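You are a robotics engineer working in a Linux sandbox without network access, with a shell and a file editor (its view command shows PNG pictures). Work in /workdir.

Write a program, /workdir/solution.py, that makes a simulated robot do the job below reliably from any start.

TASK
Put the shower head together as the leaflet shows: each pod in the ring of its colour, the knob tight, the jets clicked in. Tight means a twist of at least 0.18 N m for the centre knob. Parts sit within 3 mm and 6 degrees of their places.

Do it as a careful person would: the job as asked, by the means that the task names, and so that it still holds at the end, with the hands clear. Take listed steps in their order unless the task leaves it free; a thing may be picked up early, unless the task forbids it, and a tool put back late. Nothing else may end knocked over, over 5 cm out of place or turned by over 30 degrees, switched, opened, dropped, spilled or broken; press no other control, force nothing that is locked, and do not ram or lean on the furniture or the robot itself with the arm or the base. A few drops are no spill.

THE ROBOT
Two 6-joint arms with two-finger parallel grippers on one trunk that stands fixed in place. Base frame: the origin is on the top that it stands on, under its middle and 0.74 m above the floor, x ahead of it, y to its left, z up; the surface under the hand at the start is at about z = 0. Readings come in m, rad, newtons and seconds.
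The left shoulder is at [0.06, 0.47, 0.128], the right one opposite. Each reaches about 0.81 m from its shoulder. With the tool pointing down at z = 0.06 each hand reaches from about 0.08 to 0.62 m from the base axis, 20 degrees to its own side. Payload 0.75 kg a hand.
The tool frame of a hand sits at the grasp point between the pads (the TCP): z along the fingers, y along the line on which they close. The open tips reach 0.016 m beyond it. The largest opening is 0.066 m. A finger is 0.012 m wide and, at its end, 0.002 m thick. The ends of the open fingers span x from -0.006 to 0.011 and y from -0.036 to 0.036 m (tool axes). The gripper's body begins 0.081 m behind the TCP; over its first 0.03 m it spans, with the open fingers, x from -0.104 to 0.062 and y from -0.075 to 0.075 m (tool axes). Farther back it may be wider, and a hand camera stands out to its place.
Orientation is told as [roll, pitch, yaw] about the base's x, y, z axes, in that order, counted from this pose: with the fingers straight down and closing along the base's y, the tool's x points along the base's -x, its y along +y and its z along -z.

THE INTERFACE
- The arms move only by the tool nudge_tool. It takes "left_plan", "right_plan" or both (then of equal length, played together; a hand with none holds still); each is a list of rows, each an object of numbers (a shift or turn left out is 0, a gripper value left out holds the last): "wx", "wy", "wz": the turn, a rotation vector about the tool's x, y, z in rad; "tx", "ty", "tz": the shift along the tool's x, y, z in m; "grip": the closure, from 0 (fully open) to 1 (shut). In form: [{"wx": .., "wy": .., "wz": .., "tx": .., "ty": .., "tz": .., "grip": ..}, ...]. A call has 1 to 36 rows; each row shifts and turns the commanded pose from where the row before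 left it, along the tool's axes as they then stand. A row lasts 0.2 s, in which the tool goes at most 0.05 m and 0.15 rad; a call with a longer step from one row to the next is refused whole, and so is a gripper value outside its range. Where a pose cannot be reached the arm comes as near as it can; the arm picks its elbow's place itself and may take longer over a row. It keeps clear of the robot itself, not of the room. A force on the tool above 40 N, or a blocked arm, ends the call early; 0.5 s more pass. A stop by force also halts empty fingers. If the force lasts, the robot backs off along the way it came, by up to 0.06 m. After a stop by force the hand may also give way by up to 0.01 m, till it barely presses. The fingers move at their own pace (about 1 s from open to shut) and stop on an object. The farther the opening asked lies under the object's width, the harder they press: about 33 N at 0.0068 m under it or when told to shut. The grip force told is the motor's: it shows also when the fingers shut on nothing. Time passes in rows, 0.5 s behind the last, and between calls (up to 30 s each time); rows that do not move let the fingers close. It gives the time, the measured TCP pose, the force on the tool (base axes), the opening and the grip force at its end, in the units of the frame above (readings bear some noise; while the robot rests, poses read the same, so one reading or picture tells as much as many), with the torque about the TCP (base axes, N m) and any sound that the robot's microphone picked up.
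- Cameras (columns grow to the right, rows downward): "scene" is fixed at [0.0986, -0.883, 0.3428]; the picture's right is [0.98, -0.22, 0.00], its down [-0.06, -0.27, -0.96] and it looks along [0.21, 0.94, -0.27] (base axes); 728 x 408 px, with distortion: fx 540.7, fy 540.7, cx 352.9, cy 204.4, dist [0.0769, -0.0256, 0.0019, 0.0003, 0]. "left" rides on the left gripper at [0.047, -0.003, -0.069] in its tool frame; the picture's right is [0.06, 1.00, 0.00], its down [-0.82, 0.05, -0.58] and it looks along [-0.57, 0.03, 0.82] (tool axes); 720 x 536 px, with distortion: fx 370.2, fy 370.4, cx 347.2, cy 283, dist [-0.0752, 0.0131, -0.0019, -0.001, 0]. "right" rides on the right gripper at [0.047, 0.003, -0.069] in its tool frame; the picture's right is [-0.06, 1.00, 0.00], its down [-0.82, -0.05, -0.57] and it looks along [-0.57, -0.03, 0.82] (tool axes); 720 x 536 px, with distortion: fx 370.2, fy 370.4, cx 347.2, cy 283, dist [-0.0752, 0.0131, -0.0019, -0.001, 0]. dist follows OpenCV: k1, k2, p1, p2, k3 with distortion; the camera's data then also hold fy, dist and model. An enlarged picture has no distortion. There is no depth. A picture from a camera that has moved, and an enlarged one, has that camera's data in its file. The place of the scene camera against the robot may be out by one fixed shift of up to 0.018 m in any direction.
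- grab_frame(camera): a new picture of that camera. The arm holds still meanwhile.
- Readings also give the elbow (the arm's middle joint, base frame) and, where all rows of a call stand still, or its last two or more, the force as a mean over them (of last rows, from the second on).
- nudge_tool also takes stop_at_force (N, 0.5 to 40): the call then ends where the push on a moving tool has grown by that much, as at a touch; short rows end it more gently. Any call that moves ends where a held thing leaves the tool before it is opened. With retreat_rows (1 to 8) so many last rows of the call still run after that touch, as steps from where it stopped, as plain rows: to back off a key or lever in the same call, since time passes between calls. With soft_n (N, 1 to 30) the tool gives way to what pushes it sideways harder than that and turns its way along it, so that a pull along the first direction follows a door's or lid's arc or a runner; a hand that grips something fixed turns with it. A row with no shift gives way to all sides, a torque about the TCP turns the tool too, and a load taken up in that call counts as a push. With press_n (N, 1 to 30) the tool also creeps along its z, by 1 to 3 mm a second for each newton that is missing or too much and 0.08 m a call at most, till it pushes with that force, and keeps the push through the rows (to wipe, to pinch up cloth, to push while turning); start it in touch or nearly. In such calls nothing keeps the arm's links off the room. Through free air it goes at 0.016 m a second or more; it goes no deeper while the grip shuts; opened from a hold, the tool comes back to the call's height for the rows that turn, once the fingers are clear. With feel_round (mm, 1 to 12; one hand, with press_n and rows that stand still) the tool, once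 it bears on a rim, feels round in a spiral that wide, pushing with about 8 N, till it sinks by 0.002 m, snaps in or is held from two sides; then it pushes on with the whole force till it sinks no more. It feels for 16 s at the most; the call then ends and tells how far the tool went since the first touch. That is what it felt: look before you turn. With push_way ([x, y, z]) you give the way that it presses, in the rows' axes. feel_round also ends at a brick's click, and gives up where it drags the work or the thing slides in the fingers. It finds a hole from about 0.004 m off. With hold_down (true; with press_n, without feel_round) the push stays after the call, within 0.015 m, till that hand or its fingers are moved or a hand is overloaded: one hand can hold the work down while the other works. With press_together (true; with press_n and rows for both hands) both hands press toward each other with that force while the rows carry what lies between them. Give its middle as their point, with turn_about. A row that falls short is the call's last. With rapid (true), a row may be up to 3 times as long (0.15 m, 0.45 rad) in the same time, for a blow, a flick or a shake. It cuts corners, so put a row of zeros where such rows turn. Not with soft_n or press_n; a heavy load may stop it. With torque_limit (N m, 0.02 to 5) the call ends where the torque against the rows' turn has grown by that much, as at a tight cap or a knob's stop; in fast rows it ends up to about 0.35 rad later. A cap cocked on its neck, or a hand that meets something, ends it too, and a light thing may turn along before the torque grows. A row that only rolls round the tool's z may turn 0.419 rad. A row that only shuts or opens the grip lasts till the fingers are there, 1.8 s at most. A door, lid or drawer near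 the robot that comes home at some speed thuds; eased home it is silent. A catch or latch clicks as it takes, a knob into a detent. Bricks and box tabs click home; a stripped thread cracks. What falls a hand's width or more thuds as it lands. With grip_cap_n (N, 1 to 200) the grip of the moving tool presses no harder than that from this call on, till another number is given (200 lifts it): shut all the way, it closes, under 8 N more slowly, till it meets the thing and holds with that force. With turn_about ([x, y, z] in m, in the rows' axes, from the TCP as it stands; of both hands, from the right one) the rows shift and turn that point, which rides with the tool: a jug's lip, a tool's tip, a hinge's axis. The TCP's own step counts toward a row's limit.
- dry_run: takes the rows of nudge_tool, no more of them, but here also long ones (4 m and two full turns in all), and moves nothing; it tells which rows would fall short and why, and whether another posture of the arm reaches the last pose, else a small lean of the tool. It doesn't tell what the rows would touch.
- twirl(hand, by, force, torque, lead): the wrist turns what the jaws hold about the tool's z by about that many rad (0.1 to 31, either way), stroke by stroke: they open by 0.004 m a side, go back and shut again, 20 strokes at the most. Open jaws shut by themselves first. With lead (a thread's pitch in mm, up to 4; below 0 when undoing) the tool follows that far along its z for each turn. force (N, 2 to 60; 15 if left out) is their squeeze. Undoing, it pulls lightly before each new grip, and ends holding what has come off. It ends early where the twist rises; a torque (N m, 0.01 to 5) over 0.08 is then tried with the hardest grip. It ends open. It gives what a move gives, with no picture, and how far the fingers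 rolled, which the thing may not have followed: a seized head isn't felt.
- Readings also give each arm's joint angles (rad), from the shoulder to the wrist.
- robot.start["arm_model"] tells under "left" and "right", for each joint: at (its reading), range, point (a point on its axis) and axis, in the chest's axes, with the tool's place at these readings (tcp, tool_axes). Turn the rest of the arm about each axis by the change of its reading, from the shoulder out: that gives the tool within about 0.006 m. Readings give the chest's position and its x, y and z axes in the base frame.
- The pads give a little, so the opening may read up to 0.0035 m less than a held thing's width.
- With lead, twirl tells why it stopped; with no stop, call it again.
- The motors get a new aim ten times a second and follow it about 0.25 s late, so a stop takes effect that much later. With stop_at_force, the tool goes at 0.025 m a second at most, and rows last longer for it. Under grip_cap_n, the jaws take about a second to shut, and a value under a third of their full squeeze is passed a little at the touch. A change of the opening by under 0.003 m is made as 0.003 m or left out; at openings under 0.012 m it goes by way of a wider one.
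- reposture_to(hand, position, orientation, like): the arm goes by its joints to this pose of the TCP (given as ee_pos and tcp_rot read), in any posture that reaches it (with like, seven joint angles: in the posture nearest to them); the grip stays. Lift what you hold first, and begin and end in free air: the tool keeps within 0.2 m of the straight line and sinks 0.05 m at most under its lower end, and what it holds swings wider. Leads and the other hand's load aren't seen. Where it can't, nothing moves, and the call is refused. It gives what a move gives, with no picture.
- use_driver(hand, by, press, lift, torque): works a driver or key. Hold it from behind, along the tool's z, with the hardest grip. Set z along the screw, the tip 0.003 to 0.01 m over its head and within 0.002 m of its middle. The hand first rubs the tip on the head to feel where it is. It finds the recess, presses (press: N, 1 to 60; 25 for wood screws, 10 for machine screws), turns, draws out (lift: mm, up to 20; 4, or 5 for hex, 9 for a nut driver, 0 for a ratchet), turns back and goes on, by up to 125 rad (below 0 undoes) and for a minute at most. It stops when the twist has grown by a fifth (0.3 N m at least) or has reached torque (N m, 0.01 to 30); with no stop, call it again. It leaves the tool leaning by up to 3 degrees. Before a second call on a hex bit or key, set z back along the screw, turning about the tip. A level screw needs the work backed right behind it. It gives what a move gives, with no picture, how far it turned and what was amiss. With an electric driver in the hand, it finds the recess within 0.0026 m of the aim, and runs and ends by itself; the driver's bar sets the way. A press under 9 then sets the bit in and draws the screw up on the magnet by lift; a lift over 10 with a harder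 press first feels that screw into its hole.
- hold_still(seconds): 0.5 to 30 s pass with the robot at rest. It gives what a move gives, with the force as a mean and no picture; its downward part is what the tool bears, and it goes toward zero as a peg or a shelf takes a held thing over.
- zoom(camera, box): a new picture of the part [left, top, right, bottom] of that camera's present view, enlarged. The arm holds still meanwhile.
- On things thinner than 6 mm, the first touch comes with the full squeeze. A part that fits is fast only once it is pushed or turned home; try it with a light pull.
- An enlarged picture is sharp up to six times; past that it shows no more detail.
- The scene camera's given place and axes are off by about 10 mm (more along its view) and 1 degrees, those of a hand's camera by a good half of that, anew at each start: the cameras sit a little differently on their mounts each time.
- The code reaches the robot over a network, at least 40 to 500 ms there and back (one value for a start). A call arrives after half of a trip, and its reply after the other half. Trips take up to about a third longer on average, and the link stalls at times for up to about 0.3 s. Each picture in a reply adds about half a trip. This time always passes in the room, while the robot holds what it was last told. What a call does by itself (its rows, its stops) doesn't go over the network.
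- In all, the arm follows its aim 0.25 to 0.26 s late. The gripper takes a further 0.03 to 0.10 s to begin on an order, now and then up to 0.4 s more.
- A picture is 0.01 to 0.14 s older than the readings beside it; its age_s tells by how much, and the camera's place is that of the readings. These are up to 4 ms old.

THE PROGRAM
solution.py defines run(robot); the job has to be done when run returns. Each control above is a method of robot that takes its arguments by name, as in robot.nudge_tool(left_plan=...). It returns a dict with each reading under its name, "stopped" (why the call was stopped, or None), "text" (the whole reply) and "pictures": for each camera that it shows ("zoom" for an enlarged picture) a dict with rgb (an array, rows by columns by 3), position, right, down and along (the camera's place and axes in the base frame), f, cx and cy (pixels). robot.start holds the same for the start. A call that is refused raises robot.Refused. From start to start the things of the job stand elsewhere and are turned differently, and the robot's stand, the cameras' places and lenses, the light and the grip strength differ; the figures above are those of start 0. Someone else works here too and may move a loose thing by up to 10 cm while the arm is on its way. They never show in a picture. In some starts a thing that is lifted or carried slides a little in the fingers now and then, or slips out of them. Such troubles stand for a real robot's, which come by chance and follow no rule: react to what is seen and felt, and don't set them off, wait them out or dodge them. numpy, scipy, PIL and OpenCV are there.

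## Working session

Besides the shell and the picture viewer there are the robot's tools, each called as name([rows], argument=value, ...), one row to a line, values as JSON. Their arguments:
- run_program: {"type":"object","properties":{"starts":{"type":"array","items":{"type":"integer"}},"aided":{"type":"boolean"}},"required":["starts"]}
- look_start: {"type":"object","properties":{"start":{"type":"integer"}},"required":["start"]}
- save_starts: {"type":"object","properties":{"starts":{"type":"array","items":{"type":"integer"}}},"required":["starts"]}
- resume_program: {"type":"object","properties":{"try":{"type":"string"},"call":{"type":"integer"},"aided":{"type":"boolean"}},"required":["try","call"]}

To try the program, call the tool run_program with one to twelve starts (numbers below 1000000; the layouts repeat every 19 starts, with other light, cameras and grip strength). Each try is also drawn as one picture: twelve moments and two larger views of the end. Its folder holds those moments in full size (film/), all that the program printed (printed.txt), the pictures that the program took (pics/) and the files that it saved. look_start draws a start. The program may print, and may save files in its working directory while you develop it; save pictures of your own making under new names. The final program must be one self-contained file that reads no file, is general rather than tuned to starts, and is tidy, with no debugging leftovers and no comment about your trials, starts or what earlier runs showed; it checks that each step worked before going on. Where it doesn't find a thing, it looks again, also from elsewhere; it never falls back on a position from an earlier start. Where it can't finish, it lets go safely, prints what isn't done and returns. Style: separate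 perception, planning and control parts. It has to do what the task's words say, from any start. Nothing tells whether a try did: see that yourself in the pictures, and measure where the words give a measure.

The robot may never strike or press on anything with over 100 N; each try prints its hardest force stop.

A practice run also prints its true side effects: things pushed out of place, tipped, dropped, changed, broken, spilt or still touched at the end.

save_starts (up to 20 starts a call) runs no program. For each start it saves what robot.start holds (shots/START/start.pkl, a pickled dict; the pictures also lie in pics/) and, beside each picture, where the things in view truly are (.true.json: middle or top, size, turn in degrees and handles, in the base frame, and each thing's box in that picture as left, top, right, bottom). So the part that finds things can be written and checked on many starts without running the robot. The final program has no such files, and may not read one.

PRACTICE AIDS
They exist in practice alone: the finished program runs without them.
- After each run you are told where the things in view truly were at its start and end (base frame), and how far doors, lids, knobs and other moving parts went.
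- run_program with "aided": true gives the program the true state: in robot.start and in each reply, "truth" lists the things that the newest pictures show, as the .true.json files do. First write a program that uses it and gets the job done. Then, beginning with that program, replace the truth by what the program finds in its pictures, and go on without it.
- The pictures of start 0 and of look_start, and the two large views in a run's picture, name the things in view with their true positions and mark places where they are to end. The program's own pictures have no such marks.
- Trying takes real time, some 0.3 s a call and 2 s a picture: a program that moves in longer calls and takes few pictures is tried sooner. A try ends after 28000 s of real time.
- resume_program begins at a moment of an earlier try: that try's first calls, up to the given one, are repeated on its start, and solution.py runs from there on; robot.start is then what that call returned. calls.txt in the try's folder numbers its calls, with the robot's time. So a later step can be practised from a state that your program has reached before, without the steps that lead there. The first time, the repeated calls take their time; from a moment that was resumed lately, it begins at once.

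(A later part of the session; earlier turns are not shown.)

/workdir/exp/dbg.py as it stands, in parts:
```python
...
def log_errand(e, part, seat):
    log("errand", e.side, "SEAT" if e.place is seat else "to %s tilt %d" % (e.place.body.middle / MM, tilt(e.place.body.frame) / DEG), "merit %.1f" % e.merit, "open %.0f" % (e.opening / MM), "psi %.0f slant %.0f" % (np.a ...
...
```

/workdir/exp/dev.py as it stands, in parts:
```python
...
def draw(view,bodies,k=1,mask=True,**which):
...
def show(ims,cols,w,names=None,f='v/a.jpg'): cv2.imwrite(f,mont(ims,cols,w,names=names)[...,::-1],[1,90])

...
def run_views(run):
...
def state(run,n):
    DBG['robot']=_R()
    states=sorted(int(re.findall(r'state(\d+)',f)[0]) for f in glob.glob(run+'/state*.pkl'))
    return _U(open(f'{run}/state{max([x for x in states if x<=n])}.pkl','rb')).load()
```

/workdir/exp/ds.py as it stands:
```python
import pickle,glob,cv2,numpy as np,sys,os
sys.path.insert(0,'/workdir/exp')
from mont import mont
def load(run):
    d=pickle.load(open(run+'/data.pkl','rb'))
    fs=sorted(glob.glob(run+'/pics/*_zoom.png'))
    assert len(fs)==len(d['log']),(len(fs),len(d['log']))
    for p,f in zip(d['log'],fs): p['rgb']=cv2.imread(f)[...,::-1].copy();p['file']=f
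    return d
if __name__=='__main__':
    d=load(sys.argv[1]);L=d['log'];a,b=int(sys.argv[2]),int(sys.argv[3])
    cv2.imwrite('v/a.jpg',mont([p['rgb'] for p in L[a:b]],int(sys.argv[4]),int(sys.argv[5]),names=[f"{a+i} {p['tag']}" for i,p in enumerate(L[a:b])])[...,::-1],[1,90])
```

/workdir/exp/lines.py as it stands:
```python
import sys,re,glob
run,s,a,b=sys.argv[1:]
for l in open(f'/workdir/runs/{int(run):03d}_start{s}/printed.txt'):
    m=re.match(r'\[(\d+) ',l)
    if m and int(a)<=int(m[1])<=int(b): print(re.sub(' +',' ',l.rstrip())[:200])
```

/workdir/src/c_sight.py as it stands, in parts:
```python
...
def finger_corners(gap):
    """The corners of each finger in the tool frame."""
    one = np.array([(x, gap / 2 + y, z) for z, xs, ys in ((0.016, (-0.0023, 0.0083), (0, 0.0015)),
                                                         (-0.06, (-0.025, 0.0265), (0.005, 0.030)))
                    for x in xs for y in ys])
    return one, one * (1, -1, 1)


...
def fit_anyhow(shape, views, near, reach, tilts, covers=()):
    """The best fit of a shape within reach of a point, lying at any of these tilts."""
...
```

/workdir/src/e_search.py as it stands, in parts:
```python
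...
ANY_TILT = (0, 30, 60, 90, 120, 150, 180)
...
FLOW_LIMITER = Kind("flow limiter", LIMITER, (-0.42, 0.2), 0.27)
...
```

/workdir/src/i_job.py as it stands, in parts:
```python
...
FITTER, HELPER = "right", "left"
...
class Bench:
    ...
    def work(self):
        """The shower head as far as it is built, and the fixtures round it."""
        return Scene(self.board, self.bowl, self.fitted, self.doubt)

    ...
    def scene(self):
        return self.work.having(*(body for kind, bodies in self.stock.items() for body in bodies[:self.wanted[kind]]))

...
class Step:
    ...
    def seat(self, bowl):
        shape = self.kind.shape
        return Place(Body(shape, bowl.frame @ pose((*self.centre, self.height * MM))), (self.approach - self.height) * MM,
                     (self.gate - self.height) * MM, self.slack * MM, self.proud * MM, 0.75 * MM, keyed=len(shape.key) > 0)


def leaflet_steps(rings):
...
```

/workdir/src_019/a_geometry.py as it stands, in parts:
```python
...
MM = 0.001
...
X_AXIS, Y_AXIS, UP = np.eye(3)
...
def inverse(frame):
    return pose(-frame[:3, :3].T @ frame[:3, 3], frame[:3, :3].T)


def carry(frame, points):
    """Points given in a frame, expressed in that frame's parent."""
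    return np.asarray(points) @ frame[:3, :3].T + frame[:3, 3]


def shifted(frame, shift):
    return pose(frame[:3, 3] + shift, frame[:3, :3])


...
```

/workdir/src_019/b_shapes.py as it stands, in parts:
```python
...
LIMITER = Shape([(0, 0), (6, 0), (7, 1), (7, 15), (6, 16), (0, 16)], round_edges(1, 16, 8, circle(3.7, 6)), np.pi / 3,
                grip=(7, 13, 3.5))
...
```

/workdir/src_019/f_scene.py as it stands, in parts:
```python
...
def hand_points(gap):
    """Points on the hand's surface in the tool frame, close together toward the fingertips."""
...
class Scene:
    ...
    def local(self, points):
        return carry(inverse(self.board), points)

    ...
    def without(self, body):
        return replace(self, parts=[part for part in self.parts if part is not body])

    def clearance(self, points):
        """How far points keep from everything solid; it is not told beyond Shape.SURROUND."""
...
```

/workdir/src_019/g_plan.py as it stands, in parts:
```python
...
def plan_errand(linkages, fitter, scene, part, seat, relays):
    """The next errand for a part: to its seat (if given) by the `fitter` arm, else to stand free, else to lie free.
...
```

```bash
cd /workdir; cat src/e_search.py; cat exp/dev.py exp/u11.py exp/u12.py exp/inject_drops.py
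```

```text
# =============================================================================
# Perception: telling the parts apart, and searching the table for them
# =============================================================================

WORK_AREA = np.array([(0.10, -0.54), (0.56, 0.40)])
ANY_TILT = (0, 30, 60, 90, 120, 150, 180)
CONVINCING = 0.36


@dataclass(frozen=True)
class Kind:
    """A sort of part.

    `hue` is its redness and yellowness; `shade` is 1 for white and -1 for black.
    Shiny and dark parts are better told by their `rim`, a radius and a height.
    """

    name: str
    shape: Shape
    hue: tuple
    hue_range: float
    shade: int = 0
    tilts: tuple = ANY_TILT
    rim: tuple = ()

    def hue_likeness(self, tones):
        return np.exp(-(np.linalg.norm(tones[..., 1:] - self.hue, axis=-1) / self.hue_range) ** 4)

    def likeness(self, tones, background):
        """How much tones look like this kind, standing out from their background."""
        difference = tones - background
        likeness = self.hue_likeness(tones) * np.minimum(np.linalg.norm(difference, axis=-1) / 0.25, 1)
        return likeness * np.clip(1 + (self.shade * difference[..., 0] - 0.05) / 0.15 * abs(self.shade), 0, 1)


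GREY = (0.04, 0.03)
BODY = Kind("shower head body", BOWL, GREY, 0.2, tilts=(0,), rim=(50 * MM, 39 * MM))
FLOW_LIMITER = Kind("flow limiter", LIMITER, (-0.42, 0.2), 0.27)
MINERAL_POD = Kind("white pod", POD, GREY, 0.17, shade=1)
CARBON_POD = Kind("black pod", POD, GREY, 0.17, shade=-1, rim=(10.5 * MM, 16 * MM))
CLAY_POD = Kind("brown pod", POD, (0.52, 0.46), 0.24)
CHANNEL = Kind("channel plate", CHANNEL_PLATE, (-0.5, -0.62), 0.4, tilts=(0, 12))
MASSAGE_ROTOR = Kind("rotor", ROTOR, (0.56, 0.8), 0.32, tilts=(0, 15, 30))
SPRAY = Kind("spray plate", SPRAY_PLATE, GREY, 0.17, shade=1, tilts=(0, 12))
CENTRE_KNOB = Kind("centre knob", KNOB, GREY, 0.2, tilts=(0, 20, 40, 65, 90), rim=(13.5 * MM, 16 * MM))
JET_NOZZLE = Kind("jet", JET, (-0.68, -0.25), 0.33)


def background_of(view, radius):
    """The tones that the picture would have without things of this radius."""
    height, width = view.open.shape
    shrink = max(radius * view.focal / view.eye[2] / 3, 1)
    small = cv2.resize(view.tones, None, fx=1 / shrink, fy=1 / shrink, interpolation=cv2.INTER_AREA)
    hidden = cv2.resize(view.open, small.shape[1::-1], interpolation=cv2.INTER_NEAREST) == 0
    small[hidden] = np.median(small[~hidden], axis=0)
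    offset = np.array([-3, 1.5, 1.5], np.float32)
    coded = cv2.medianBlur(np.clip((small + offset) * 80, 0, 255).astype(np.uint8), 19)
    return cv2.resize(coded.astype(np.float32) / 80 - offset, (width, height))


def patch_map(kind, views, points, free):
    """Over a grid of points, how far the views show a patch of this kind's colour and size."""
    size = kind.shape.girth / (points[0, 1, 0] - points[0, 0, 0])
    total, weight = np.zeros((2, *free.shape))
    for view in views:
        pixels = view.project(points).astype(np.float32)
        seen = cv2.remap(view.open, pixels, None, cv2.INTER_NEAREST) * free * -view.rays(pixels)[..., 2] ** 3
        likeness = kind.likeness(view.tones, background_of(view, kind.shape.girth)).astype(np.float32)
        likeness = cv2.remap(likeness, pixels, None, cv2.INTER_LINEAR) * seen
        total += ndimage.gaussian_filter(likeness, 0.5 * size) - ndimage.gaussian_filter(likeness, 1.5 * size)
        weight += ndimage.gaussian_filter(seen, 0.5 * size)
    return total / (weight + 0.5)


def tally(places, sectors, weights, points, blur):
    """Weights at places, summed over a grid of points and blurred; one grid for each of eight sectors."""
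    cell = points[0, 1, 0] - points[0, 0, 0]
    cells = (places - points[0, 0, :2]) / cell + 0.5
    within = ((cells > 0) & (cells < points.shape[1::-1])).all(axis=1)
    grids = np.zeros((8, *points.shape[:2]), np.float32)
    np.add.at(grids, (sectors[within].astype(int) % 8, *cells[within, ::-1].astype(int).T), weights[within])
    return np.array([cv2.GaussianBlur(grid, (0, 0), blur / cell) for grid in grids]) * (blur / cell) ** 2


def circle_votes(view, radius, height, points):
    """Over a grid of points, how much of a level circle about each the view shows."""
    places, along, strength = view.edges_on_level(height)
    lengths = np.tile(np.minimum(np.linalg.norm(along, axis=1), radius / 8) * strength, 2)
    inward = np.vstack([unit(along), -unit(along)])[:, ::-1] * (1, -1)
    arcs = tally(np.vstack([places, places]) + radius * inward, heading(inward.T) // (np.pi / 4), lengths, points, 0.1 * radius)
    return np.minimum(arcs * 8 / radius, 1).mean(axis=0)


def rim_map(kind, views, points, free):
    """Over a grid of points, how far the views show this kind's rim, standing on the table or the board."""
    radius, height = kind.rim
    total, weight = np.zeros((2, *free.shape))
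    for view in views:
        votes = np.maximum(*(circle_votes(view, radius, height + floor, points) for floor in (0, BOARD_TOP)))
        total += ndimage.maximum_filter(votes**3, 5)
        weight += view.shows(points)
    return ndimage.gaussian_filter(total / (ndimage.gaussian_filter(weight, 8) + 1), 1) * free * 2


def clutter_map(kind, views, points, free):
    """Over a grid of points, how far the views show sharp edges that run every way, as a part has however it lies."""
    total, weight = np.zeros((2, *free.shape))
    for view in views:
        places, along, strength = view.edges_on_level(points[0, 0, 2])
        lengths = np.minimum(np.linalg.norm(along, axis=1), MM) * strength**8
        edges = tally(places, heading(along.T) // (np.pi / 8), lengths, points, 0.7 * kind.shape.girth)
        total += np.tanh(edges * 60 / kind.shape.girth).prod(axis=0) ** 0.25
        weight += view.shows(points)
    return total / (ndimage.gaussian_filter(weight, 8) + 1) * free


def likely_places(kind, views, maps, count, taken=lambda points: False):
    """Where on the table these maps of the views suggest a thing of this kind: so many places for each, the likeliest first."""
    cell = min(kind.shape.girth / (8 if kind.rim else 4), 4 * MM)
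    xs, ys = (np.arange(low, high, cell) for low, high in WORK_AREA.T)
    points = np.stack(np.meshgrid(xs, ys, [kind.shape.height / 2 + BOARD_TOP * 0.7]), axis=-1)[:, :, 0]
    free = ~np.broadcast_to(taken(points), points.shape[:2])
    places = []
    for make_map in maps:
        score = make_map(kind, views, points, free)
        peaks = (score == ndimage.maximum_filter(score, int(2 * kind.shape.girth / cell) + 1)) & (score > 0.04)
        peaks &= ndimage.binary_erosion(free)
        best = points[peaks][np.argsort(-score[peaks])[:count]]
        places += [place for place in best if all(apart(place, other) > kind.shape.girth / 2 for other in places)]
    return places


def usual_maps(kind):
    return [rim_map] * bool(kind.rim) + [patch_map] * (kind is not BODY)


def first_sight(kind, views):
    """Roughly where a plate or the bowl is, by views that are not calibrated yet; None if they do not show it."""
    def sureness(place):
        surround = place + np.c_[circle(kind.shape.girth + 0.015, 16), np.zeros(16)]
        fullest = sorted(views, key=lambda view: -view.shows(surround).mean() ** 3 * view.scale(place))
        return max(Sighting(kind.shape, view, place, 0.04).body.score for view in fullest[:2])

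    places = [(sureness(place), place) for place in likely_places(kind, views, usual_maps(kind), 4)]
    return max(places + [(0.33, None)], key=lambda pair: pair[0])[1]


def colour_match(kind, body, views):
    """How much the picture within a fitted body looks like this kind, from 0 to 1."""
    shape = body.shape
    inside = carry(body.frame, np.vstack([np.c_[circle(radius * 0.85, 8), np.full(8, height)] for radius, height in shape.walls[::2]]))
    around = body.middle + np.c_[circle(min(2.2 * shape.radius, shape.radius + 0.016), 16), np.zeros(16)]
    shares = []
    for view in views:
        if view.shows(inside).any() and view.shows(around).any():
            tones = view.at(view.tones, view.project(inside[view.shows(inside)]))
            background = np.median(view.at(view.tones, view.project(around[view.shows(around)])), axis=0)
            shares.append(kind.likeness(tones, background).mean())
    return np.mean(shares) if shares else 0.0


def roundness(body, views):
    """How far the edges that bear a fit out run every way, from 0 (parallel lines) to 1."""
    matches = [match(body, view, 0.3 * MM) for view in views]
    bias = sum(abs(found.worth @ np.exp(2j * heading(found.normals.T))) for found in matches)
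    return min(2.5 * (1 - (bias + 1) / (sum(found.worth.sum() for found in matches) + 1)), 1)


def conviction(kind, body, views):
    """How surely a fit shows this kind.

    The colour counts for little in the knob, which mirrors what is round it, and in a sharp fit of a shape that no other kind has.
    """
    by_edges = kind is CENTRE_KNOB or body.score > 0.65 and kind.shape is not POD
    return body.score * roundness(body, views) * np.sqrt(max(colour_match(kind, body, views), 0.6 * by_edges))


def rough_fit(kind, views, place, reach):
    """A fit near a place, from the three views that show it largest; scored by edges and colour."""
    showing = sorted((view for view in views if view.shows(place[None])[0]), key=lambda view: -view.scale(place))
    near = [view.cropped(place, 1.5 * kind.shape.radius + kind.shape.girth + reach) for view in showing[:3]]
    if not near:
        return body_at(kind.shape, place)
    body = fit_anyhow(kind.shape, near, place, reach, kind.tilts)
    in_sight = max(view.shows(carry(body.frame, body.shape.rims.points)).mean() for view in near)
    body.score = conviction(kind, body, near) * np.sqrt(in_sight)
    return body


def candidates(kind, count, views, taken, footing):
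    """Rough fits at a kind's likely places, the most convincing first.  If fewer than `count` convince, more places are tried."""
    reach, fits = np.clip(kind.shape.girth, 10 * MM, 25 * MM), []
    for maps, spare, farther in ((usual_maps(kind), 3 if kind.hue == GREY else 1, 0), ([patch_map, clutter_map], 9, 6 * MM)):
        fits += [rough_fit(kind, views, place, reach + farther) for place in likely_places(kind, views, maps, count + spare, taken)]
        found = []
        for body in sorted((replace(fit, score=fit.score * footing(fit)) for fit in fits), key=lambda body: -body.score):
            if body.score > 0.1 and all(apart(body.middle, other.middle) > kind.shape.girth for other in found):
                found.append(body)
        if sum(body.score > CONVINCING for body in found) >= count:
            break
    return found[:count + 4]


def take_stock(wanted, views, footing):
    """For each kind, rough fits at its likely places, the most convincing first.

    `wanted` tells how many there are, and `footing` how well a body would rest where it is, from 0 to 1.
    The kinds that are easiest to tell go first, and their places are then left out.
    """
    stock, settled = {}, []

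    def taken(points):
        return np.any([np.zeros(points.shape[:2], bool)] + [np.linalg.norm(points[..., :2] - body.middle[:2], axis=-1)
                                                           < body.shape.girth + 3 * MM for body in settled], axis=0)

    for kind in sorted(wanted, key=lambda kind: (kind is CENTRE_KNOB, kind.hue == GREY and kind is not SPRAY, -kind.shade)):
        stock[kind] = candidates(kind, wanted[kind], views, taken, footing)
        settled += [body for body in stock[kind][:wanted[kind]] if body.score > CONVINCING]
    return stock


def ring_centres(bowl, views):
    """Where each pod belongs in the bowl's frame: the small ring is the limiter's, the others go by colour."""
    small, *large = np.roll(circle(RING_CIRCLE, 4), 2, axis=0)
    tones = []
    for centre in large:
        crest = carry(bowl.frame, np.c_[centre + circle(12.8 * MM, 24), np.full(24, 12 * MM)])
        tones.append(np.median(np.vstack([view.at(view.tones, view.project(crest))[view.shows(crest) & ~bowl.hides(crest, view.eye)]
                                          for view in views]), axis=0))
    white, black, brown = max(permutations(range(3)), key=lambda k: tones[k[0]][0] - tones[k[1]][0] + 2 * tones[k[2]][1:].sum())
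    return {FLOW_LIMITER: small, MINERAL_POD: large[white], CARBON_POD: large[black], CLAY_POD: large[brown]}


def fit_in_hand(held, view):
    """Where a held part truly sits, in the tool frame; it may have slid, or swung about the line between the pads."""
    closing, pinch = view.tool[:3, 1], carry(view.tool, (0, 0, 14 * MM))
    fits = []
    for swing, reach in [(0, 1.6), (0, 3.2), *product((0, -8, 8, -16, 16, -28, 28, -45, 45), (7,))]:
        swung = Body(held.shape, pose(pinch, turn(closing * swing * DEG)) @ pose(-pinch) @ view.tool @ held.frame)
        shifts = shift_grid(reach * MM, 0.2 * MM)[:, [0, 2, 1]] @ view.tool[:3, :3].T
        fits.append(finish_fit(best_shifts([swung], [view], shifts, 0.25 * MM)[0], [view], key_known=True))
    between_pads = [body for body in fits if abs((body.middle - pinch) @ closing) < MM] or fits
    expected = carry(view.tool, held.middle)
    best = max(between_pads, key=lambda body: evidence(body, [view]) * max(1 - np.linalg.norm(body.middle - expected) / (25 * MM), 0.84))
    return Body(held.shape, inverse(view.tool) @ best.frame, best.score)


def refit(body, view, covers):
    """A level body that may have been nudged a little."""
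    spins = np.arange(-6, 6.1, 1) * DEG if len(body.edges(view, MARKS + KEY, covers)) > 8 else [0]
    guesses = best_shifts([body.spun(spin) for spin in spins], [view], shift_grid(7 * MM, 0.4 * MM), 0.4 * MM, ALL_EDGES, covers)
    fits = [refine(guess, [view], (0.5, 0.4, 0.3, 0.2), ALL_EDGES, covers, tilting=False) for guess in guesses[:3]]
    best = max(fits, key=lambda fit: evidence(fit, [view], covers))
    return Body(body.shape, best.frame, agreement(best, [view], ALL_EDGES, covers))


def align_on(landmark, views, covers):
    """Correct the views' cameras till they agree on where a level body stands.  Returns the move that it has made."""
    fits = [(view, refit(landmark, view, covers)) for view in views]
    fits = [(view, fit) for view, fit in fits if fit.score > 0.4]
    shift = np.mean([fit.middle - landmark.middle for _, fit in fits] or [np.zeros(3)], axis=0)
    turns = [np.zeros(3)] + [turn_vector(fit.frame[:3, :3] @ landmark.frame[:3, :3].T) for _, fit in fits]
    sureness = np.array([0.45] + [agreement(fit, [view], MARKS + KEY, covers) for view, fit in fits])
    agreed = landmark.moved(np.r_[shift, np.average(turns, axis=0, weights=sureness**8)])
    log("   bowl", np.array([fit.score for _, fit in fits]), shift / MM, np.array(turns)[1:, 2] / DEG, sureness[1:], "heading %.2f" % (heading(agreed.frame[:3, 0]) / DEG))  #DBG
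    for view, fit in fits:
        view.camera = shifted(view.camera, agreed.middle - fit.middle)
    return agreed.frame @ inverse(landmark.frame)
import sys,glob,time,pickle,os
sys.path.insert(0,'/workdir/exp')
for _f in sorted(glob.glob('/workdir/src/[a-z]_*.py')): exec(compile(open(_f).read(),_f,'exec'))
exec(open('/workdir/exp/dbg.py').read())
from ds import load,mont
np.set_printoptions(precision=2,suppress=True,linewidth=200)
RUNS=['runs/006_start14']+['runs/007_start%d'%k for k in(0,1,2,3,5,9,11,13,15,16)]
def cals(d):
    return {h:Calibration(Linkage(d['start']['arm_model'][h],np.array(d['start']['chest position'])),d['mount'][h]) for h in('left','right')}
def views(d,C,tag,side=None):
    out=[]
    for p in d['log']:
        if p['tag']==tag and side in(None,p['side']):
            v=View(p,C[p['side']],p['gap']);v.p=p;v.rgb=p['rgb'];out.append(v)
    return out
def truth(p,name,near=None):
    t=[t for t in p['truth'] if t['name']==name]
    if not t: return None
    return t[0] if near is None else min(t,key=lambda t:apart(t['centre'],near))
def draw(view,bodies,k=1,mask=True,**which):
    im=cv2.resize(view.rgb,None,fx=k,fy=k,interpolation=cv2.INTER_CUBIC)
    if mask:
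        c,_=cv2.findContours(cv2.resize(view.open,None,fx=k,fy=k,interpolation=0),cv2.RETR_LIST,cv2.CHAIN_APPROX_SIMPLE);cv2.drawContours(im,c,-1,(255,0,255),1)
    for b in bodies:
        m=match(b,view,0.3*MM,**which)
        for (u,v),w in zip((view.project(carry(b.frame,m.points))+.5)*k-.5,m.worth):
            cv2.circle(im,(int(u*16),int(v*16)),20,(0,255,0) if w>0.4 else (255,0,0),-1,cv2.LINE_AA,4)
    return im
def show(ims,cols,w,names=None,f='v/a.jpg'): cv2.imwrite(f,mont(ims,cols,w,names=names)[...,::-1],[1,90])

def calibrated(r):
    d=load(r);C=cals(d);o=pickle.load(open('/workdir/exp/cals.pkl','rb'))[r]
    for h in C: C[h].errors=o['err'][h]
    d['off']=carry(o['plates']['spray plate'],SPRAY_PLATE.middle)-truth(d['log'][12],'spray plate')['centre'];d['plates']=o['plates']
    return d,C
def run_views(run):
    st=pickle.load(open(run+'/start.pkl','rb'));P=[]
    with open(run+'/views.pkl','rb') as f:
        while True:
            try: P.append(pickle.load(f))
            except EOFError: break
    fs=sorted(glob.glob(run+'/pics/*_zoom.png'),key=lambda f:int(os.path.basename(f).split('_')[0]))
    L={h:Linkage(st['arm_model'][h],np.array(st['chest position'])) for h in('left','right')};C={}
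    def get(k,shared=False):
        """picture number as logged (p26 -> 26)"""
        p=P[k-1];p['rgb']=cv2.imread(fs[k-1])[...,::-1].copy()
        c=C.get(p['side']) if shared else None
        if c is None:
            c=Calibration(L[p['side']],p['mount']);c.errors=p['errors'].copy()
            if shared: C[p['side']]=c
        v=View(p,c,p['gap']);v.p=p;v.rgb=p['rgb'];return v
    get.n=len(P);get.files=len(fs);get.P=P;get.L=L
    return get
class _R: _n=0
def state(run,n):
    DBG['robot']=_R()
    states=sorted(int(re.findall(r'state(\d+)',f)[0]) for f in glob.glob(run+'/state*.pkl'))
    return _U(open(f'{run}/state{max([x for x in states if x<=n])}.pkl','rb')).load()
"""replay the seat checks of a run: u11.py RUN starts"""
exec(open('/workdir/exp/dev.py').read())
import sys,io
class R: _n=0
DBG['robot']=R()
for s in map(int,sys.argv[2:]):
    run=f'runs/{int(sys.argv[1]):03d}_start{s}';g=run_views(run);txt=open(run+'/printed.txt').read()
    states=sorted(int(re.findall(r'state(\d+)',f)[0]) for f in glob.glob(run+'/state*.pkl'))
    for n,k,old,tr,off in re.findall(r'\[(\d+) p(\d+)\] seat check .* score (\S+) .*truth off (.*)\n.*off seat (.*)',txt):
        n,k=int(n),int(k)
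        b=_U(open(f'{run}/state{max([x for x in states if x<n])}.pkl','rb')).load()
        step=leaflet_steps(b.rings)[len(b.fitted)];V=[g(k-1),g(k)];it=iter(V)
        b.close_ups=lambda *a,**k:None;b.add_view=lambda arm,views,*a:views.append(next(it))
        L=[];log=lambda *a:L.append(' '.join(map(str,a)));log_fit=lambda tag,kind,body,c:L.append('%s %.2f'%(kind.name,body.score))
        try: Fitter(b).check_seat(step)
        except Setback: L.append('FAIL')
        t=truth(V[1].p,NAMES.get(step.kind.name,step.kind.name),step.seat(b.bowl).body.middle)
        print(s,k,re.sub(' +',' ',' '.join(L).replace('-0. ','').replace(' 0. ','')+' || old %s %s z %s'%(old,off,t and t['centre'][2])),flush=True)
exec(open('/workdir/exp/dev.py').read())
class R: _n=0
DBG['robot']=R()
run='runs/018_start18';g=run_views(run)
b0=_U(open(run+'/state97.pkl','rb')).load()
b=_U(open(run+'/state721.pkl','rb')).load();b.board=b0.board
part=fit_anyhow(JET,[g(222),g(223)],np.array([.2647,-.4588,.006]),.01,ANY_TILT)
print(part.middle,b.work.local(part.middle))
b.stock[JET_NOZZLE][0]=part
step=leaflet_steps(b.rings)[len(b.fitted)];seat=step.seat(b.bowl)
t0=time.process_time()
e=plan_errand(b.linkages,FITTER,b.scene.without(part),part,seat,0);log_errand(e,part,seat)
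print(carry(inverse(e.grasp),part.middle)/MM,e.grasp[:3,:3],b.scene.without(part).clearance(carry(e.grasp,hand_points(e.opening)))/MM,time.process_time()-t0)
# practice only: let a carried part go, to exercise the recovery code
_move = Bench.move
def _faulty_move(self, arm, tool, gap=None, rest=3):
    if "rng" not in DBG:
        DBG["rng"] = np.random.default_rng(int(abs(sum(arm.robot.start["right_ee_pos"]) * 1e5) + arm.robot.start["pictures"]["right"]["rgb"].sum()))
        DBG["drops"] = 0
    rng = DBG["rng"]
    if arm.held is not None and DBG["drops"] < 4 and apart(tool[:3, 3], arm.tool[:3, 3]) > 0.03 and self.stock.get(CENTRE_KNOB) is not None \
            and not (self.stock[CENTRE_KNOB] and tilt(self.stock[CENTRE_KNOB][0].frame) > 20 * DEG and not DBG["drops"]) \
            and rng.random() < (0.13 if len(self.fitted) < 4 else 0.3):
        DBG["drops"] += 1
        share = min(rng.uniform(0.1, 1.1), 1)
        corners = [arm.joints] + list(plan_route(arm.linkage, self.scene, arm.joints, arm.linkage.joints(tool), np.vstack([hand_points(arm.gap), surface_points(arm.held)])))
        at = share * (len(corners) - 1) * 0.999
        k = int(at)
        arm.follow(corners[1:k + 1] + [corners[k] + (corners[k + 1] - corners[k]) * (at - k)], rest=0)
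        log("INJECTED DROP at", carry(arm.tool, arm.held.middle) / MM, "share %.2f" % share)
        arm.play([{"grip": arm.closure(arm.gap + 0.006)}, {"grip": 1.0}])
        arm.forget_aim()
        arm.rise(LIFT)
        raise Stopped("the held thing left the tool (injected)")
    return _move(self, arm, tool, gap, rest)
Bench.move = _faulty_move
```

```bash
cd /workdir; grep -H "left the tool\|slipped" runs/*/printed.txt | grep -v injected | cut -c1-260; python exp/lines.py 21 53 255 285;  echo; python exp/lines.py 21 53 365 385; echo;  python exp/lines.py 21 53 430 450; echo; python exp/lines.py 21 48 665 690
```

```text
runs/016_start4/printed.txt:[55 p6] SETBACK the right arm stopped: stopped in row 6 (right hand): the held thing left the tool; the commanded pose is now the measured one
runs/018_start18/printed.txt:[752 p227]   >> ['stopped in row 3 (right hand): the held thing left the tool; the commanded pose is now the measured one']
runs/018_start18/printed.txt:[752 p227] SETBACK stopped in row 3 (right hand): the held thing left the tool; the commanded pose is now the measured one
runs/021_start48/printed.txt:[674 p159]   >> ['stopped in row 8 (right hand): the held thing left the tool; the commanded pose is now the measured one']
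runs/021_start48/printed.txt:[674 p159] SETBACK stopped in row 8 (right hand): the held thing left the tool; the commanded pose is now the measured one
runs/021_start53/printed.txt:[264 p93]   >> ['stopped in row 31 (right hand): the held thing left the tool; the commanded pose is now the measured one']
runs/021_start53/printed.txt:[264 p93] SETBACK stopped in row 31 (right hand): the held thing left the tool; the commanded pose is now the measured one
runs/021_start53/printed.txt:[372 p119]   >> ['stopped in row 6 (left hand): the held thing left the tool; the commanded pose is now the measured one']
runs/021_start53/printed.txt:[373 p119] SETBACK stopped in row 6 (left hand): the held thing left the tool; the commanded pose is now the measured one
runs/021_start53/printed.txt:[437 p144]   >> ['stopped in row 7 (left hand): the held thing left the tool; the commanded pose is now the measured one']
runs/021_start53/printed.txt:[438 p144] SETBACK stopped in row 7 (left hand): the held thing left the tool; the commanded pose is now the measured one
[255 p92] line_up [-0.35 0.47 -0.41] yaw 0.01 elbow 0.77
[257 p92] closed in [-0.34 0.83 0.89] [-0.4, 0.1, 0.7]
[258 p92] gap 20.4 22.0 32.4 [0.38 0.5 0.47]
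[261 p93] in hand 0.85 [ 4.69 0. 15.11] -> [ 4.7 -0.06 15.09] axis [43.63 0. 37.14] -> [43.76 0.07 36.99]
[263 p93] line_up [ 0.95 2.41 -0.5 ] yaw 0.05 elbow 1.10
[264 p93] >> ['stopped in row 31 (right hand): the held thing left the tool; the commanded pose is now the measured one']
[264 p93] SETBACK stopped in row 31 (right hand): the held thing left the tool; the commanded pose is now the measured one
[274 p96] inspect right black pod score 0.84 col 0.91 [145.5 -80.88 10.82] tilt 90.0 | truth off [ 4.5 -0.88 -0.18] tilt 90 bear -0.9
[274 p96] errand right to [170. -75. 8.7] tilt 0 merit -7.7 open 36 psi 40 slant 50 t=1189
[276 p97] hover 0.58 0.86 [-0.2 -0.2 0. ] [ 0.38 0.26 -0.01]
[278 p97] line_up [-0.13 0.49 -2.09] yaw -0.44 elbow 2.01
[280 p97] closed in [-0.04 -0.04 0.97] [-1.3, -0.6, 1.5]
[281 p97] gap 20.4 22.0 33.2 [-0.75 0.07 0.66]
[284 p98] in hand 0.89 [ 1.4 0. 14.42] -> [ 0.78 -0.02 15.07] axis [ 37.07 -0. -43.69] -> [ 37.23 -0.27 -43.55]

[366 p119] line_up [ 1.46 -0.52 -0.61] yaw -0.21 elbow 1.76
[367 p119] line_up [ 0.18 -0.33 0.91] yaw -0.10 elbow 1.76
[369 p119] closed in [ 0.3 -0.3 1.06] [0.2, -0.6, 1.3]
[370 p119] gap 18.0 20.0 32.9 [-0.23 0.12 -0.35]
[372 p119] >> ['stopped in row 6 (left hand): the held thing left the tool; the commanded pose is now the measured one']
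[373 p119] SETBACK stopped in row 6 (left hand): the held thing left the tool; the commanded pose is now the measured one
[383 p122] inspect left channel plate score 0.04 col 0.05 [276.48 128.81 23.51] tilt 6.1 | truth off [-41.52 -55.19 3.51] tilt 0 bear -1.5

[431 p144] line_up [ 1.87 -1.01 0.18] yaw -0.03 elbow 1.64
[432 p144] line_up [0.1 0.27 0.5 ] yaw 0.07 elbow 1.65
[434 p144] closed in [0.33 0.29 0.48] [0.7, -0.2, 0.8]
[435 p144] gap 18.0 20.0 33.2 [ 0.1 0.13 -0.64]
[437 p144] >> ['stopped in row 7 (left hand): the held thing left the tool; the commanded pose is now the measured one']
[438 p144] SETBACK stopped in row 7 (left hand): the held thing left the tool; the commanded pose is now the measured one
[449 p147] inspect right channel plate score 0.07 col 0.10 [238.03 68.91 12.29] tilt 12.5 | truth off [-38.97 -48.09 -7.71] tilt 0 bear -6.0

[666 p159] hover 0.65 0.88 [ 0.2 -0.4 0. ] [-0.35 0.11 0.68]
[668 p159] line_up [ 1.54 1.5 -0.64] yaw -0.04 elbow 1.87
[669 p159] line_up [ 0.03 -0.87 -0.03] yaw 0.07 elbow 1.88
[671 p159] closed in [-0.14 -0.43 0.59] [0.6, 0.5, 1.8]
[672 p159] gap 11.6 13.0 33.2 [ 0.06 -0.93 0.49]
[674 p159] >> ['stopped in row 8 (right hand): the held thing left the tool; the commanded pose is now the measured one']
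[674 p159] SETBACK stopped in row 8 (right hand): the held thing left the tool; the commanded pose is now the measured one
[682 p161] inspect right jet score 0.22 col 0.00 [ 428.41 -129.92 74.42] tilt 96.9 | truth off [43.41 58.08 55.42] tilt 90 bear 12.8
```

```bash
cd /workdir; python exp/lines.py 21 40 100 190 | head -60; echo ......; python exp/lines.py 21 44 130 260 | head -70
```

```text
[101 p46] inspect right flow limiter score 0.87 col 0.95 [456.72 24.82 18.47] tilt 0.3 | truth off [-2.28 -6.18 -1.53] tilt 0 bear -0.0
[101 p46] errand right SEAT merit -4.6 open 28 psi 20 slant 20 t=560
[103 p47] hover 0.61 0.86 [-0.6 0.4 0. ] [ 0.22 -0.02 0.2 ]
[105 p47] line_up [1.53 0.46 1.5 ] yaw -0.22 elbow 0.55
[106 p47] line_up [-0.36 -1.69 -8.37] yaw -0.47 elbow 0.59
[108 p47] line_up [-1.39 1.32 -1.1 ] yaw 0.16 elbow 0.57
[109 p47] line_up [-1.15 -0.88 -4.19] yaw 0.12 elbow 0.59
[111 p47] closed in [-1.43 -1.34 0.53] [-0.2, -0.1, 0.4]
[112 p47] gap 12.6 14.0 29.2 [-2.45 -2.03 -0.16]
[114 p47] INJECTED DROP at [381.6 -77.29 72.06] share 0.98
[116 p47] SETBACK the held thing left the tool (injected)
[126 p50] inspect right flow limiter score 0.50 col 0.30 [381.88 -74.09 22. ] tilt 149.8 | truth off [ -2.12 -23.09 -3. ] tilt 90 bear -3.0
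[164 p68] stock spray plate 0.42*(352,-244)
[164 p68] stock flow limiter
[164 p68] stock brown pod 0.46*(224,77)
[164 p68] stock channel plate 0.76*(426,262)
[164 p68] stock rotor 0.53*(396,124)
[164 p68] stock jet 0.50*(306,-334) 0.43*(231,-398) 0.39*(267,-211) 0.18*(182,-222)
[164 p68] stock white pod 0.33*(186,-176) 0.17(519,-22)
[164 p68] stock black pod 0.73*(184,222) 0.29(468,-394) 0.14(186,-176)
[164 p68] stock centre knob 0.48*(466,-393)
[170 p71] search bowl [(np.float32(0.58), array([379.76, -56.38, 24.04]))]
[176 p74] inspect right flow limiter score 0.75 col 0.93 [380.12 -55.62 24.39] tilt 90.4 | truth off [-3.88 -4.62 -0.61] tilt 90 bear -0.2
[176 p74] errand right to [ 320.03 -149.96 18.44] tilt 89 merit -16.0 open 28 psi 90 slant 0 t=922
[178 p75] hover 0.55 0.79 [ 0.2 -0.6 0. ] [ 0.06 0.28 -0.45]
[180 p75] line_up [ 1.53 1.64 16.94] yaw 0.18 elbow 0.95
[181 p75] line_up [ 0.5 1.1 17.12] yaw 0.30 elbow 0.96
[182 p75] >> ['stopped in row 8 (right hand): the force on the tool passed its limit at 45 N (the readings are from after the stop); the commanded pose is now the measured one']
[182 p75] SETBACK stopped in row 8 (right hand): the force on the tool passed its limit at 45 N (the readings are from after the stop); the commanded pose is now the measured one
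......
[133 p55] inspect left white pod score 0.79 col 0.95 [199.28 223.73 7.7 ] tilt 179.8 | truth off [-0.72 -0.27 -0.3 ] tilt 180 bear -0.6
[133 p55] errand left to [170. 15. 12.1] tilt 89 merit -18.1 open 36 psi 130 slant 50 t=627
[135 p56] hover 0.51 0.67 [0. 0.6 0. ] [-0.28 -0.48 0.44]
[137 p56] line_up [-1.21 -2.24 -1.32] yaw 0.12 elbow 1.88
[138 p56] line_up [-0.09 -0.94 -0.81] yaw -0.25 elbow 1.89
[140 p56] closed in [ 0.2 -0.33 0.51] [0.5, -0.9, 0.7]
[141 p56] gap 20.5 22.0 32.8 [0.2 0.27 0.41]
[144 p57] in hand 0.86 [ 4.69 0. 15.02] -> [ 5.23 0.16 13.8 ] axis [43.76 0. 36.98] -> [43.97 0.28 36.73]
[146 p57] line_up [ 1.26 -0.66 -0.61] yaw -0.31 elbow 1.51
[147 p58] in hand 0.84 [ 5.23 0.16 13.8 ] -> [ 5.25 0.15 13.74] axis [43.97 0.28 36.73] -> [43.94 0.33 36.77]
[148 p58] sunk [ 1.14 -1.17 0.61] [0.5, 1.7, 3.4]
[149 p58] pushed [ 0.92 -1.06 0.51] [0.7, 0.2, 5.0]
[159 p61] inspect right white pod score 0.79 col 0.55 [172.16 10.87 11.21] tilt 90.2 | truth off [-0.84 -1.13 0.21] tilt 90 bear -0.9
[166 p64] inspect left white pod score 0.75 col 0.84 [172.08 12.36 12.5 ] tilt 89.3 | truth off [-0.92 0.36 1.5 ] tilt 90 bear 0.4
[166 p64] errand left to [275.02 15.05 20.9 ] tilt 0 merit -13.8 open 36 psi 50 slant 42 t=770
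[168 p65] hover 0.65 0.88 [-0.2 -0.2 0. ] [0.34 0.34 0.05]
[170 p65] line_up [-0.08 -1.3 0.34] yaw -0.02 elbow 0.74
[171 p65] line_up [-0.1 -0.34 -0.9 ] yaw -0.19 elbow 0.75
[173 p65] closed in [-0.11 -0.13 0.29] [-0.8, -0.8, 0.8]
[174 p65] gap 20.5 22.0 32.7 [-0.61 -0.44 -0.41]
[177 p66] in hand 0.86 [ 2.76 0. 15.01] -> [ 2.68 0.17 15.2 ] axis [ 44.16 -0. -36.51] -> [ 44.32 -0.04 -36.31]
[179 p66] line_up [-0.96 -1.61 -0.59] yaw 0.06 elbow 1.06
[180 p66] line_up [-0.38 0.68 -0.51] yaw -0.02 elbow 1.07
[181 p67] in hand 0.86 [ 2.68 0.17 15.2 ] -> [ 2.7 0.18 15.11] axis [ 44.32 -0.04 -36.31] -> [ 44.41 0.19 -36.21]
[182 p67] sunk [-0.19 0.57 0.39] [0.4, 1.3, 3.2]
[183 p67] pushed [-0.07 0.24 0.3 ] [-1.1, 3.7, 4.0]
[191 p69] inspect right white pod score 0.88 col 0.75 [274.24 14.61 20.87] tilt 0.5 | truth off [-1.76 -1.39 0.87] tilt 0 bear -0.1
[191 p69] errand right SEAT merit -1.4 open 36 psi 10 slant 10 t=883
[193 p70] hover 0.57 0.86 [0. 0.2 0. ] [-0.01 0.17 -0.28]
[195 p70] line_up [0.3 1.69 0.9 ] yaw 0.33 elbow 1.12
[196 p70] line_up [ 0.7 -0. 0.3] yaw 0.40 elbow 1.13
[198 p70] closed in [ 0.62 -0.14 0.58] [0.1, 0.0, 1.4]
[199 p70] gap 20.5 22.0 32.2 [0.61 0.19 0.28]
[201 p70] INJECTED DROP at [432.33 -81.37 106.66] share 0.75
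[203 p70] SETBACK the held thing left the tool (injected)
[211 p72] inspect right white pod score 0.53 col 0.36 [442.07 -69.7 16.48] tilt 175.3 | truth off [ 44.07 14.3 -13.52] tilt 80 bear -5.2
[249 p90] stock spray plate 0.64*(426,-197)
[249 p90] stock brown pod 0.60*(173,204)
[249 p90] stock channel plate 0.55*(357,189)
[249 p90] stock rotor 0.48*(471,54)
[249 p90] stock jet 0.67*(469,-287) 0.67*(420,-381) 0.64*(265,-378) 0.56*(241,-232)
[249 p90] stock white pod 0.29(546,-229) 0.25(551,175)
[249 p90] stock black pod 0.53*(226,74) 0.40(469,-367)
[249 p90] stock centre knob 0.60*(468,-367)
[255 p93] inspect right white pod score 0.23 col 0.52 [ 555.04 -234.74 26.34] tilt 90.6 | truth off [ 157.04 -150.74 -3.66] tilt 80 bear 14.0
```

```bash
cd /workdir; cat > exp/u20.py <<'E'
exec(open('/workdir/exp/dev.py').read())
run='runs/021_start40';g=run_views(run)
b=state(run,170)
part=fit_anyhow(LIMITER,[g(72),g(73),g(74)],np.array([.380,-.0556,.0244]),.005,ANY_TILT,b.covers)
print(part.middle,b.work.local(part.middle)/MM,part.axis)
b.stock[FLOW_LIMITER][0]=part
step=leaflet_steps(b.rings)[len(b.fitted)];seat=step.seat(b.bowl)
t0=time.process_time()
e=plan_errand(b.linkages,FITTER,b.scene.without(part),part,seat,0);log_errand(e,part,seat)
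print(carry(inverse(e.grasp),part.middle)/MM,e.grasp[:3,:3],e.width,time.process_time()-t0)
for op in (e.opening,e.opening-7*MM):
  print([round(b.scene.without(part).clearance(carry(shifted(e.grasp,UP*h*MM),hand_points(op)))/MM,1) for h in range(0,44,2)])
print(b.work.local(carry(e.grasp,np.vstack([c[:4] for c in finger_corners(e.opening)])))/MM)
show([draw(g(k),[part]) for k in (72,73,74,75)],2,700)
E
python exp/u20.py
```

```text
[ 0.38 -0.06  0.02] [-30.76  19.34  13.44] [-0.29 -0.96 -0.01]
[0 p0] errand right to [ 320.03 -149.96   18.44] tilt 89 merit -16.0 open 28 psi 90 slant 0 t=17
[ 2.75  0.   11.5 ] [[-0.29 -0.96  0.  ]
 [-0.96  0.29  0.01]
 [-0.01  0.   -1.  ]] 0.014 15.798912875
[np.float32(-2.9), np.float32(-2.9), np.float32(-2.9), np.float32(-2.9), np.float32(-2.9), np.float32(-2.9), np.float32(-2.2), np.float32(-2.1), np.float32(-2.1), np.float32(-2.1), np.float32(-2.1), np.float32(-2.1), np.float32(-2.1), np.float32(-2.1), np.float32(-2.0), np.float32(-0.3), np.float32(1.8), np.float32(3.8), np.float32(5.8), np.float32(7.8), np.float32(9.8), np.float32(11.3)]
[np.float32(-3.6), np.float32(-3.6), np.float32(-3.6), np.float32(-3.6), np.float32(-3.6), np.float32(-3.3), np.float32(-2.1), np.float32(-2.1), np.float32(-2.1), np.float32(-2.1), np.float32(-2.1), np.float32(-2.1), np.float32(-2.1), np.float32(-2.0), np.float32(-1.3), np.float32(-0.2), np.float32(1.9), np.float32(3.9), np.float32(5.9), np.float32(7.9), np.float32(9.9), np.float32(11.9)]
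[[-42.69  28.26   8.98]
 [-44.12  28.69   8.98]
 [-45.75  18.11   8.86]
 [-47.18  18.54   8.85]
 [-15.88  20.18   9.02]
 [-14.44  19.75   9.02]
 [-18.94  10.03   8.89]
 [-17.5    9.6    8.89]]
```

View /workdir/v/a.jpg

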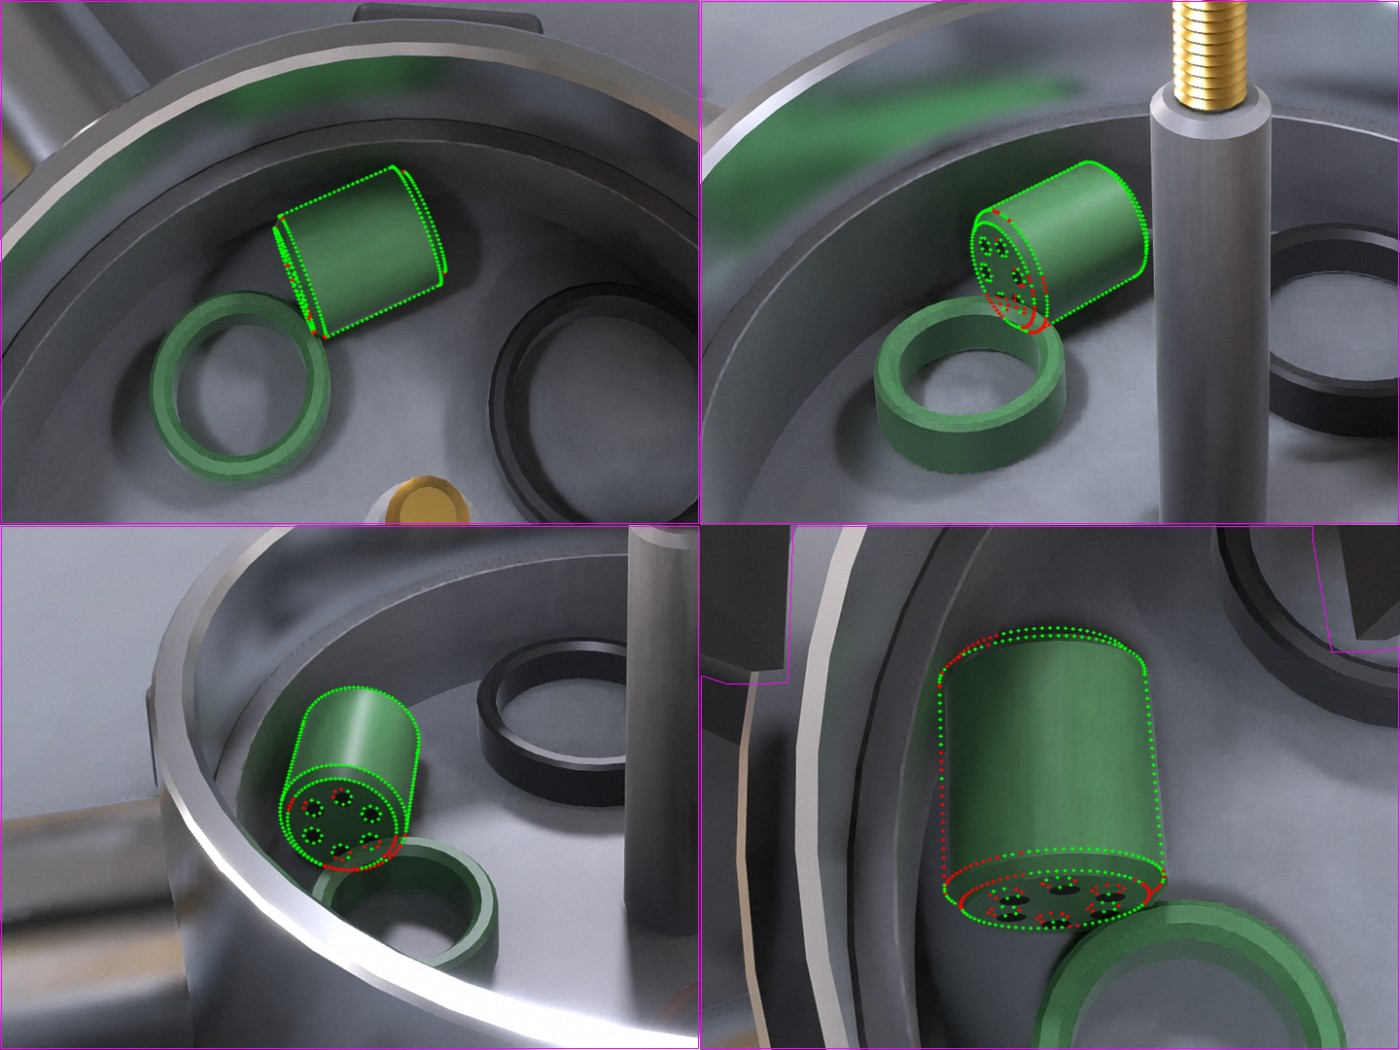

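```bash
cd /workdir; grep -H "errand" runs/01[89]_start*/printed.txt runs/02*_start*/printed.txt | awk '{for(i=1;i<=NF;i++) if($i=="merit" && $(i+1)<-9) print}' | sed 's/  */ /g; s/printed.txt//; s/runs.//' | cut -c1-130 | grep -v start40
```

```text
018_start15/:[190 p68] errand left to [170. 15. 8.5] tilt 0 merit -9.2 open 36 psi 40 slant 50 t=1711
018_start18/:[762 p230] errand right to [ 380.05 -330.02 18.05] tilt 0 merit -16.9 open 20 psi 30 slant 35 t=3565
018_start8/:[220 p72] errand right SEAT merit -13.8 open 36 psi 20 slant 20 t=1879
019_start23/:[622 p156] errand right SEAT merit -9.8 open 27 psi 20 slant 20 t=2092
019_start25/:[138 p55] errand left to [170. 15. 11.85] tilt 89 merit -17.8 open 36 psi 130 slant 50 t=556
019_start25/:[172 p64] errand left to [275. 15.03 20.88] tilt 0 merit -13.2 open 36 psi 50 slant 42 t=675
019_start25/:[424 p133] errand right to [155. 15. 6.35] tilt 0 merit -9.4 open 60 psi 30 slant 30 t=1499
019_start26/:[426 p117] errand right to [155. 15. 5.03] tilt 0 merit -10.0 open 60 psi 30 slant 30 t=1719
019_start29/:[660 p173] errand right to [ 379.99 -315.09 18.9 ] tilt 0 merit -12.8 open 27 psi 50 slant 41 t=2273
020_start39/:[131 p53] errand left to [169.99 15. 12.33] tilt 89 merit -15.4 open 36 psi 140 slant 40 t=458
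020_start41/:[450 p125] errand right SEAT merit -10.7 open 43 psi 0 slant 0 t=1534
020_start41/:[683 p164] errand right to [ 170. -135. 7.74] tilt 0 merit -11.1 open 27 psi 40 slant 50 t=2571
020_start43/:[200 p70] errand left to [170. 15. 8.3] tilt 0 merit -9.1 open 36 psi 40 slant 50 t=675
020_start47/:[564 p144] errand right to [ 379.99 -330. 20.25] tilt 0 merit -11.8 open 27 psi 40 slant 50 t=1893
020_start52/:[682 p179] errand right to [ 275.03 -194.98 20.52] tilt 0 merit -11.9 open 27 psi 40 slant 50 t=2394
020_start52/:[758 p195] errand right to [ 440.03 -329.98 19.42] tilt 89 merit -23.4 open 27 psi 140 slant 40 t=2685
020_start52/:[782 p201] errand right to [ 380.03 -329.98 20.54] tilt 0 merit -11.6 open 27 psi 40 slant 50 t=2802
021_start44/:[133 p55] errand left to [170. 15. 12.1] tilt 89 merit -18.1 open 36 psi 130 slant 50 t=627
021_start44/:[166 p64] errand left to [275.02 15.05 20.9 ] tilt 0 merit -13.8 open 36 psi 50 slant 42 t=770
021_start44/:[275 p102] errand right to [ 320.03 -149.95 24.44] tilt 89 merit -16.5 open 30 psi 90 slant 10 t=1251
021_start44/:[289 p106] errand right to [ 320.03 -149.95 24.44] tilt 89 merit -17.4 open 29 psi 90 slant 31 t=1349
021_start44/:[303 p110] errand right to [ 320.03 -149.95 24.44] tilt 89 merit -17.4 open 29 psi 90 slant 31 t=1427
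021_start46/:[209 p71] errand right to [ 170. -120. 11.24] tilt 89 merit -15.8 open 29 psi 90 slant 15 t=866
021_start46/:[641 p163] errand right to [ 380.05 -330.05 17.84] tilt 0 merit -9.7 open 27 psi 40 slant 49 t=2656
021_start46/:[800 p210] errand right to [ 320.05 -150.05 17.91] tilt 89 merit -18.7 open 22 psi 90 slant 15 t=3152
021_start46/:[815 p214] errand right to [ 320.05 -150.05 17.91] tilt 89 merit -20.0 open 22 psi 90 slant 15 t=3262
021_start46/:[835 p218] errand right to [ 320.05 -150.05 17.91] tilt 89 merit -20.7 open 22 psi 90 slant 15 t=3408
021_start46/:[854 p222] errand right to [ 320.05 -150.05 17.91] tilt 89 merit -20.3 open 22 psi 90 slant 15 t=3555
021_start46/:[887 p228] errand right to [ 335.05 -180.05 18.7 ] tilt 0 merit -10.8 open 27 psi 50 slant 39 t=3762
021_start48/:[567 p137] errand right to [ 320.01 -150.07 17.97] tilt 89 merit -13.0 open 27 psi 130 slant 41 t=2599
021_start48/:[592 p143] errand right to [ 350.01 -165.07 18.85] tilt 0 merit -10.8 open 27 psi 40 slant 51 t=2704
021_start48/:[639 p153] errand right to [ 350.01 -240.06 18.4 ] tilt 0 merit -10.3 open 27 psi 40 slant 51 t=2870
021_start48/:[815 p200] errand right to [ 335.01 -150.07 18.95] tilt 0 merit -12.2 open 27 psi 50 slant 40 t=3529
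021_start48/:[886 p215] errand right to [ 380.01 -315.06 17.93] tilt 0 merit -13.1 open 27 psi 50 slant 40 t=3831
021_start51/:[358 p137] errand right to [ 335.05 -194.97 22.13] tilt 89 merit -14.3 open 29 psi 140 slant 39 t=1368
021_start51/:[426 p163] errand right to [ 335.05 -194.97 19.13] tilt 0 merit -9.4 open 36 psi 15 slant 16 t=1663
021_start51/:[577 p208] errand right to [ 335.05 -194.97 19.13] tilt 0 merit -32.5 open 29 psi 50 slant 43 t=2264
021_start51/:[593 p212] errand right to [ 335.05 -194.97 19.13] tilt 0 merit -26.3 open 36 psi 50 slant 42 t=2351
021_start51/:[610 p216] errand right to [ 335.05 -194.97 19.13] tilt 0 merit -27.1 open 36 psi 50 slant 43 t=2442
021_start51/:[627 p220] errand right to [ 335.05 -194.97 19.13] tilt 0 merit -26.8 open 36 psi 50 slant 42 t=2539
021_start51/:[644 p224] errand right to [ 335.05 -194.97 19.13] tilt 0 merit -26.2 open 36 psi 50 slant 42 t=2627
021_start51/:[660 p228] errand right to [ 335.05 -194.97 19.13] tilt 0 merit -26.8 open 36 psi 50 slant 43 t=2725
021_start51/:[676 p232] errand right to [ 335.05 -194.97 19.13] tilt 0 merit -27.1 open 36 psi 50 slant 43 t=2806
021_start53/:[188 p68] errand left to [170. 15. 8.5] tilt 0 merit -9.2 open 36 psi 40 slant 50 t=861
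021_start53/:[250 p91] errand right to [155. -75. 11.73] tilt 89 merit -12.0 open 36 psi 130 slant 50 t=1088
```

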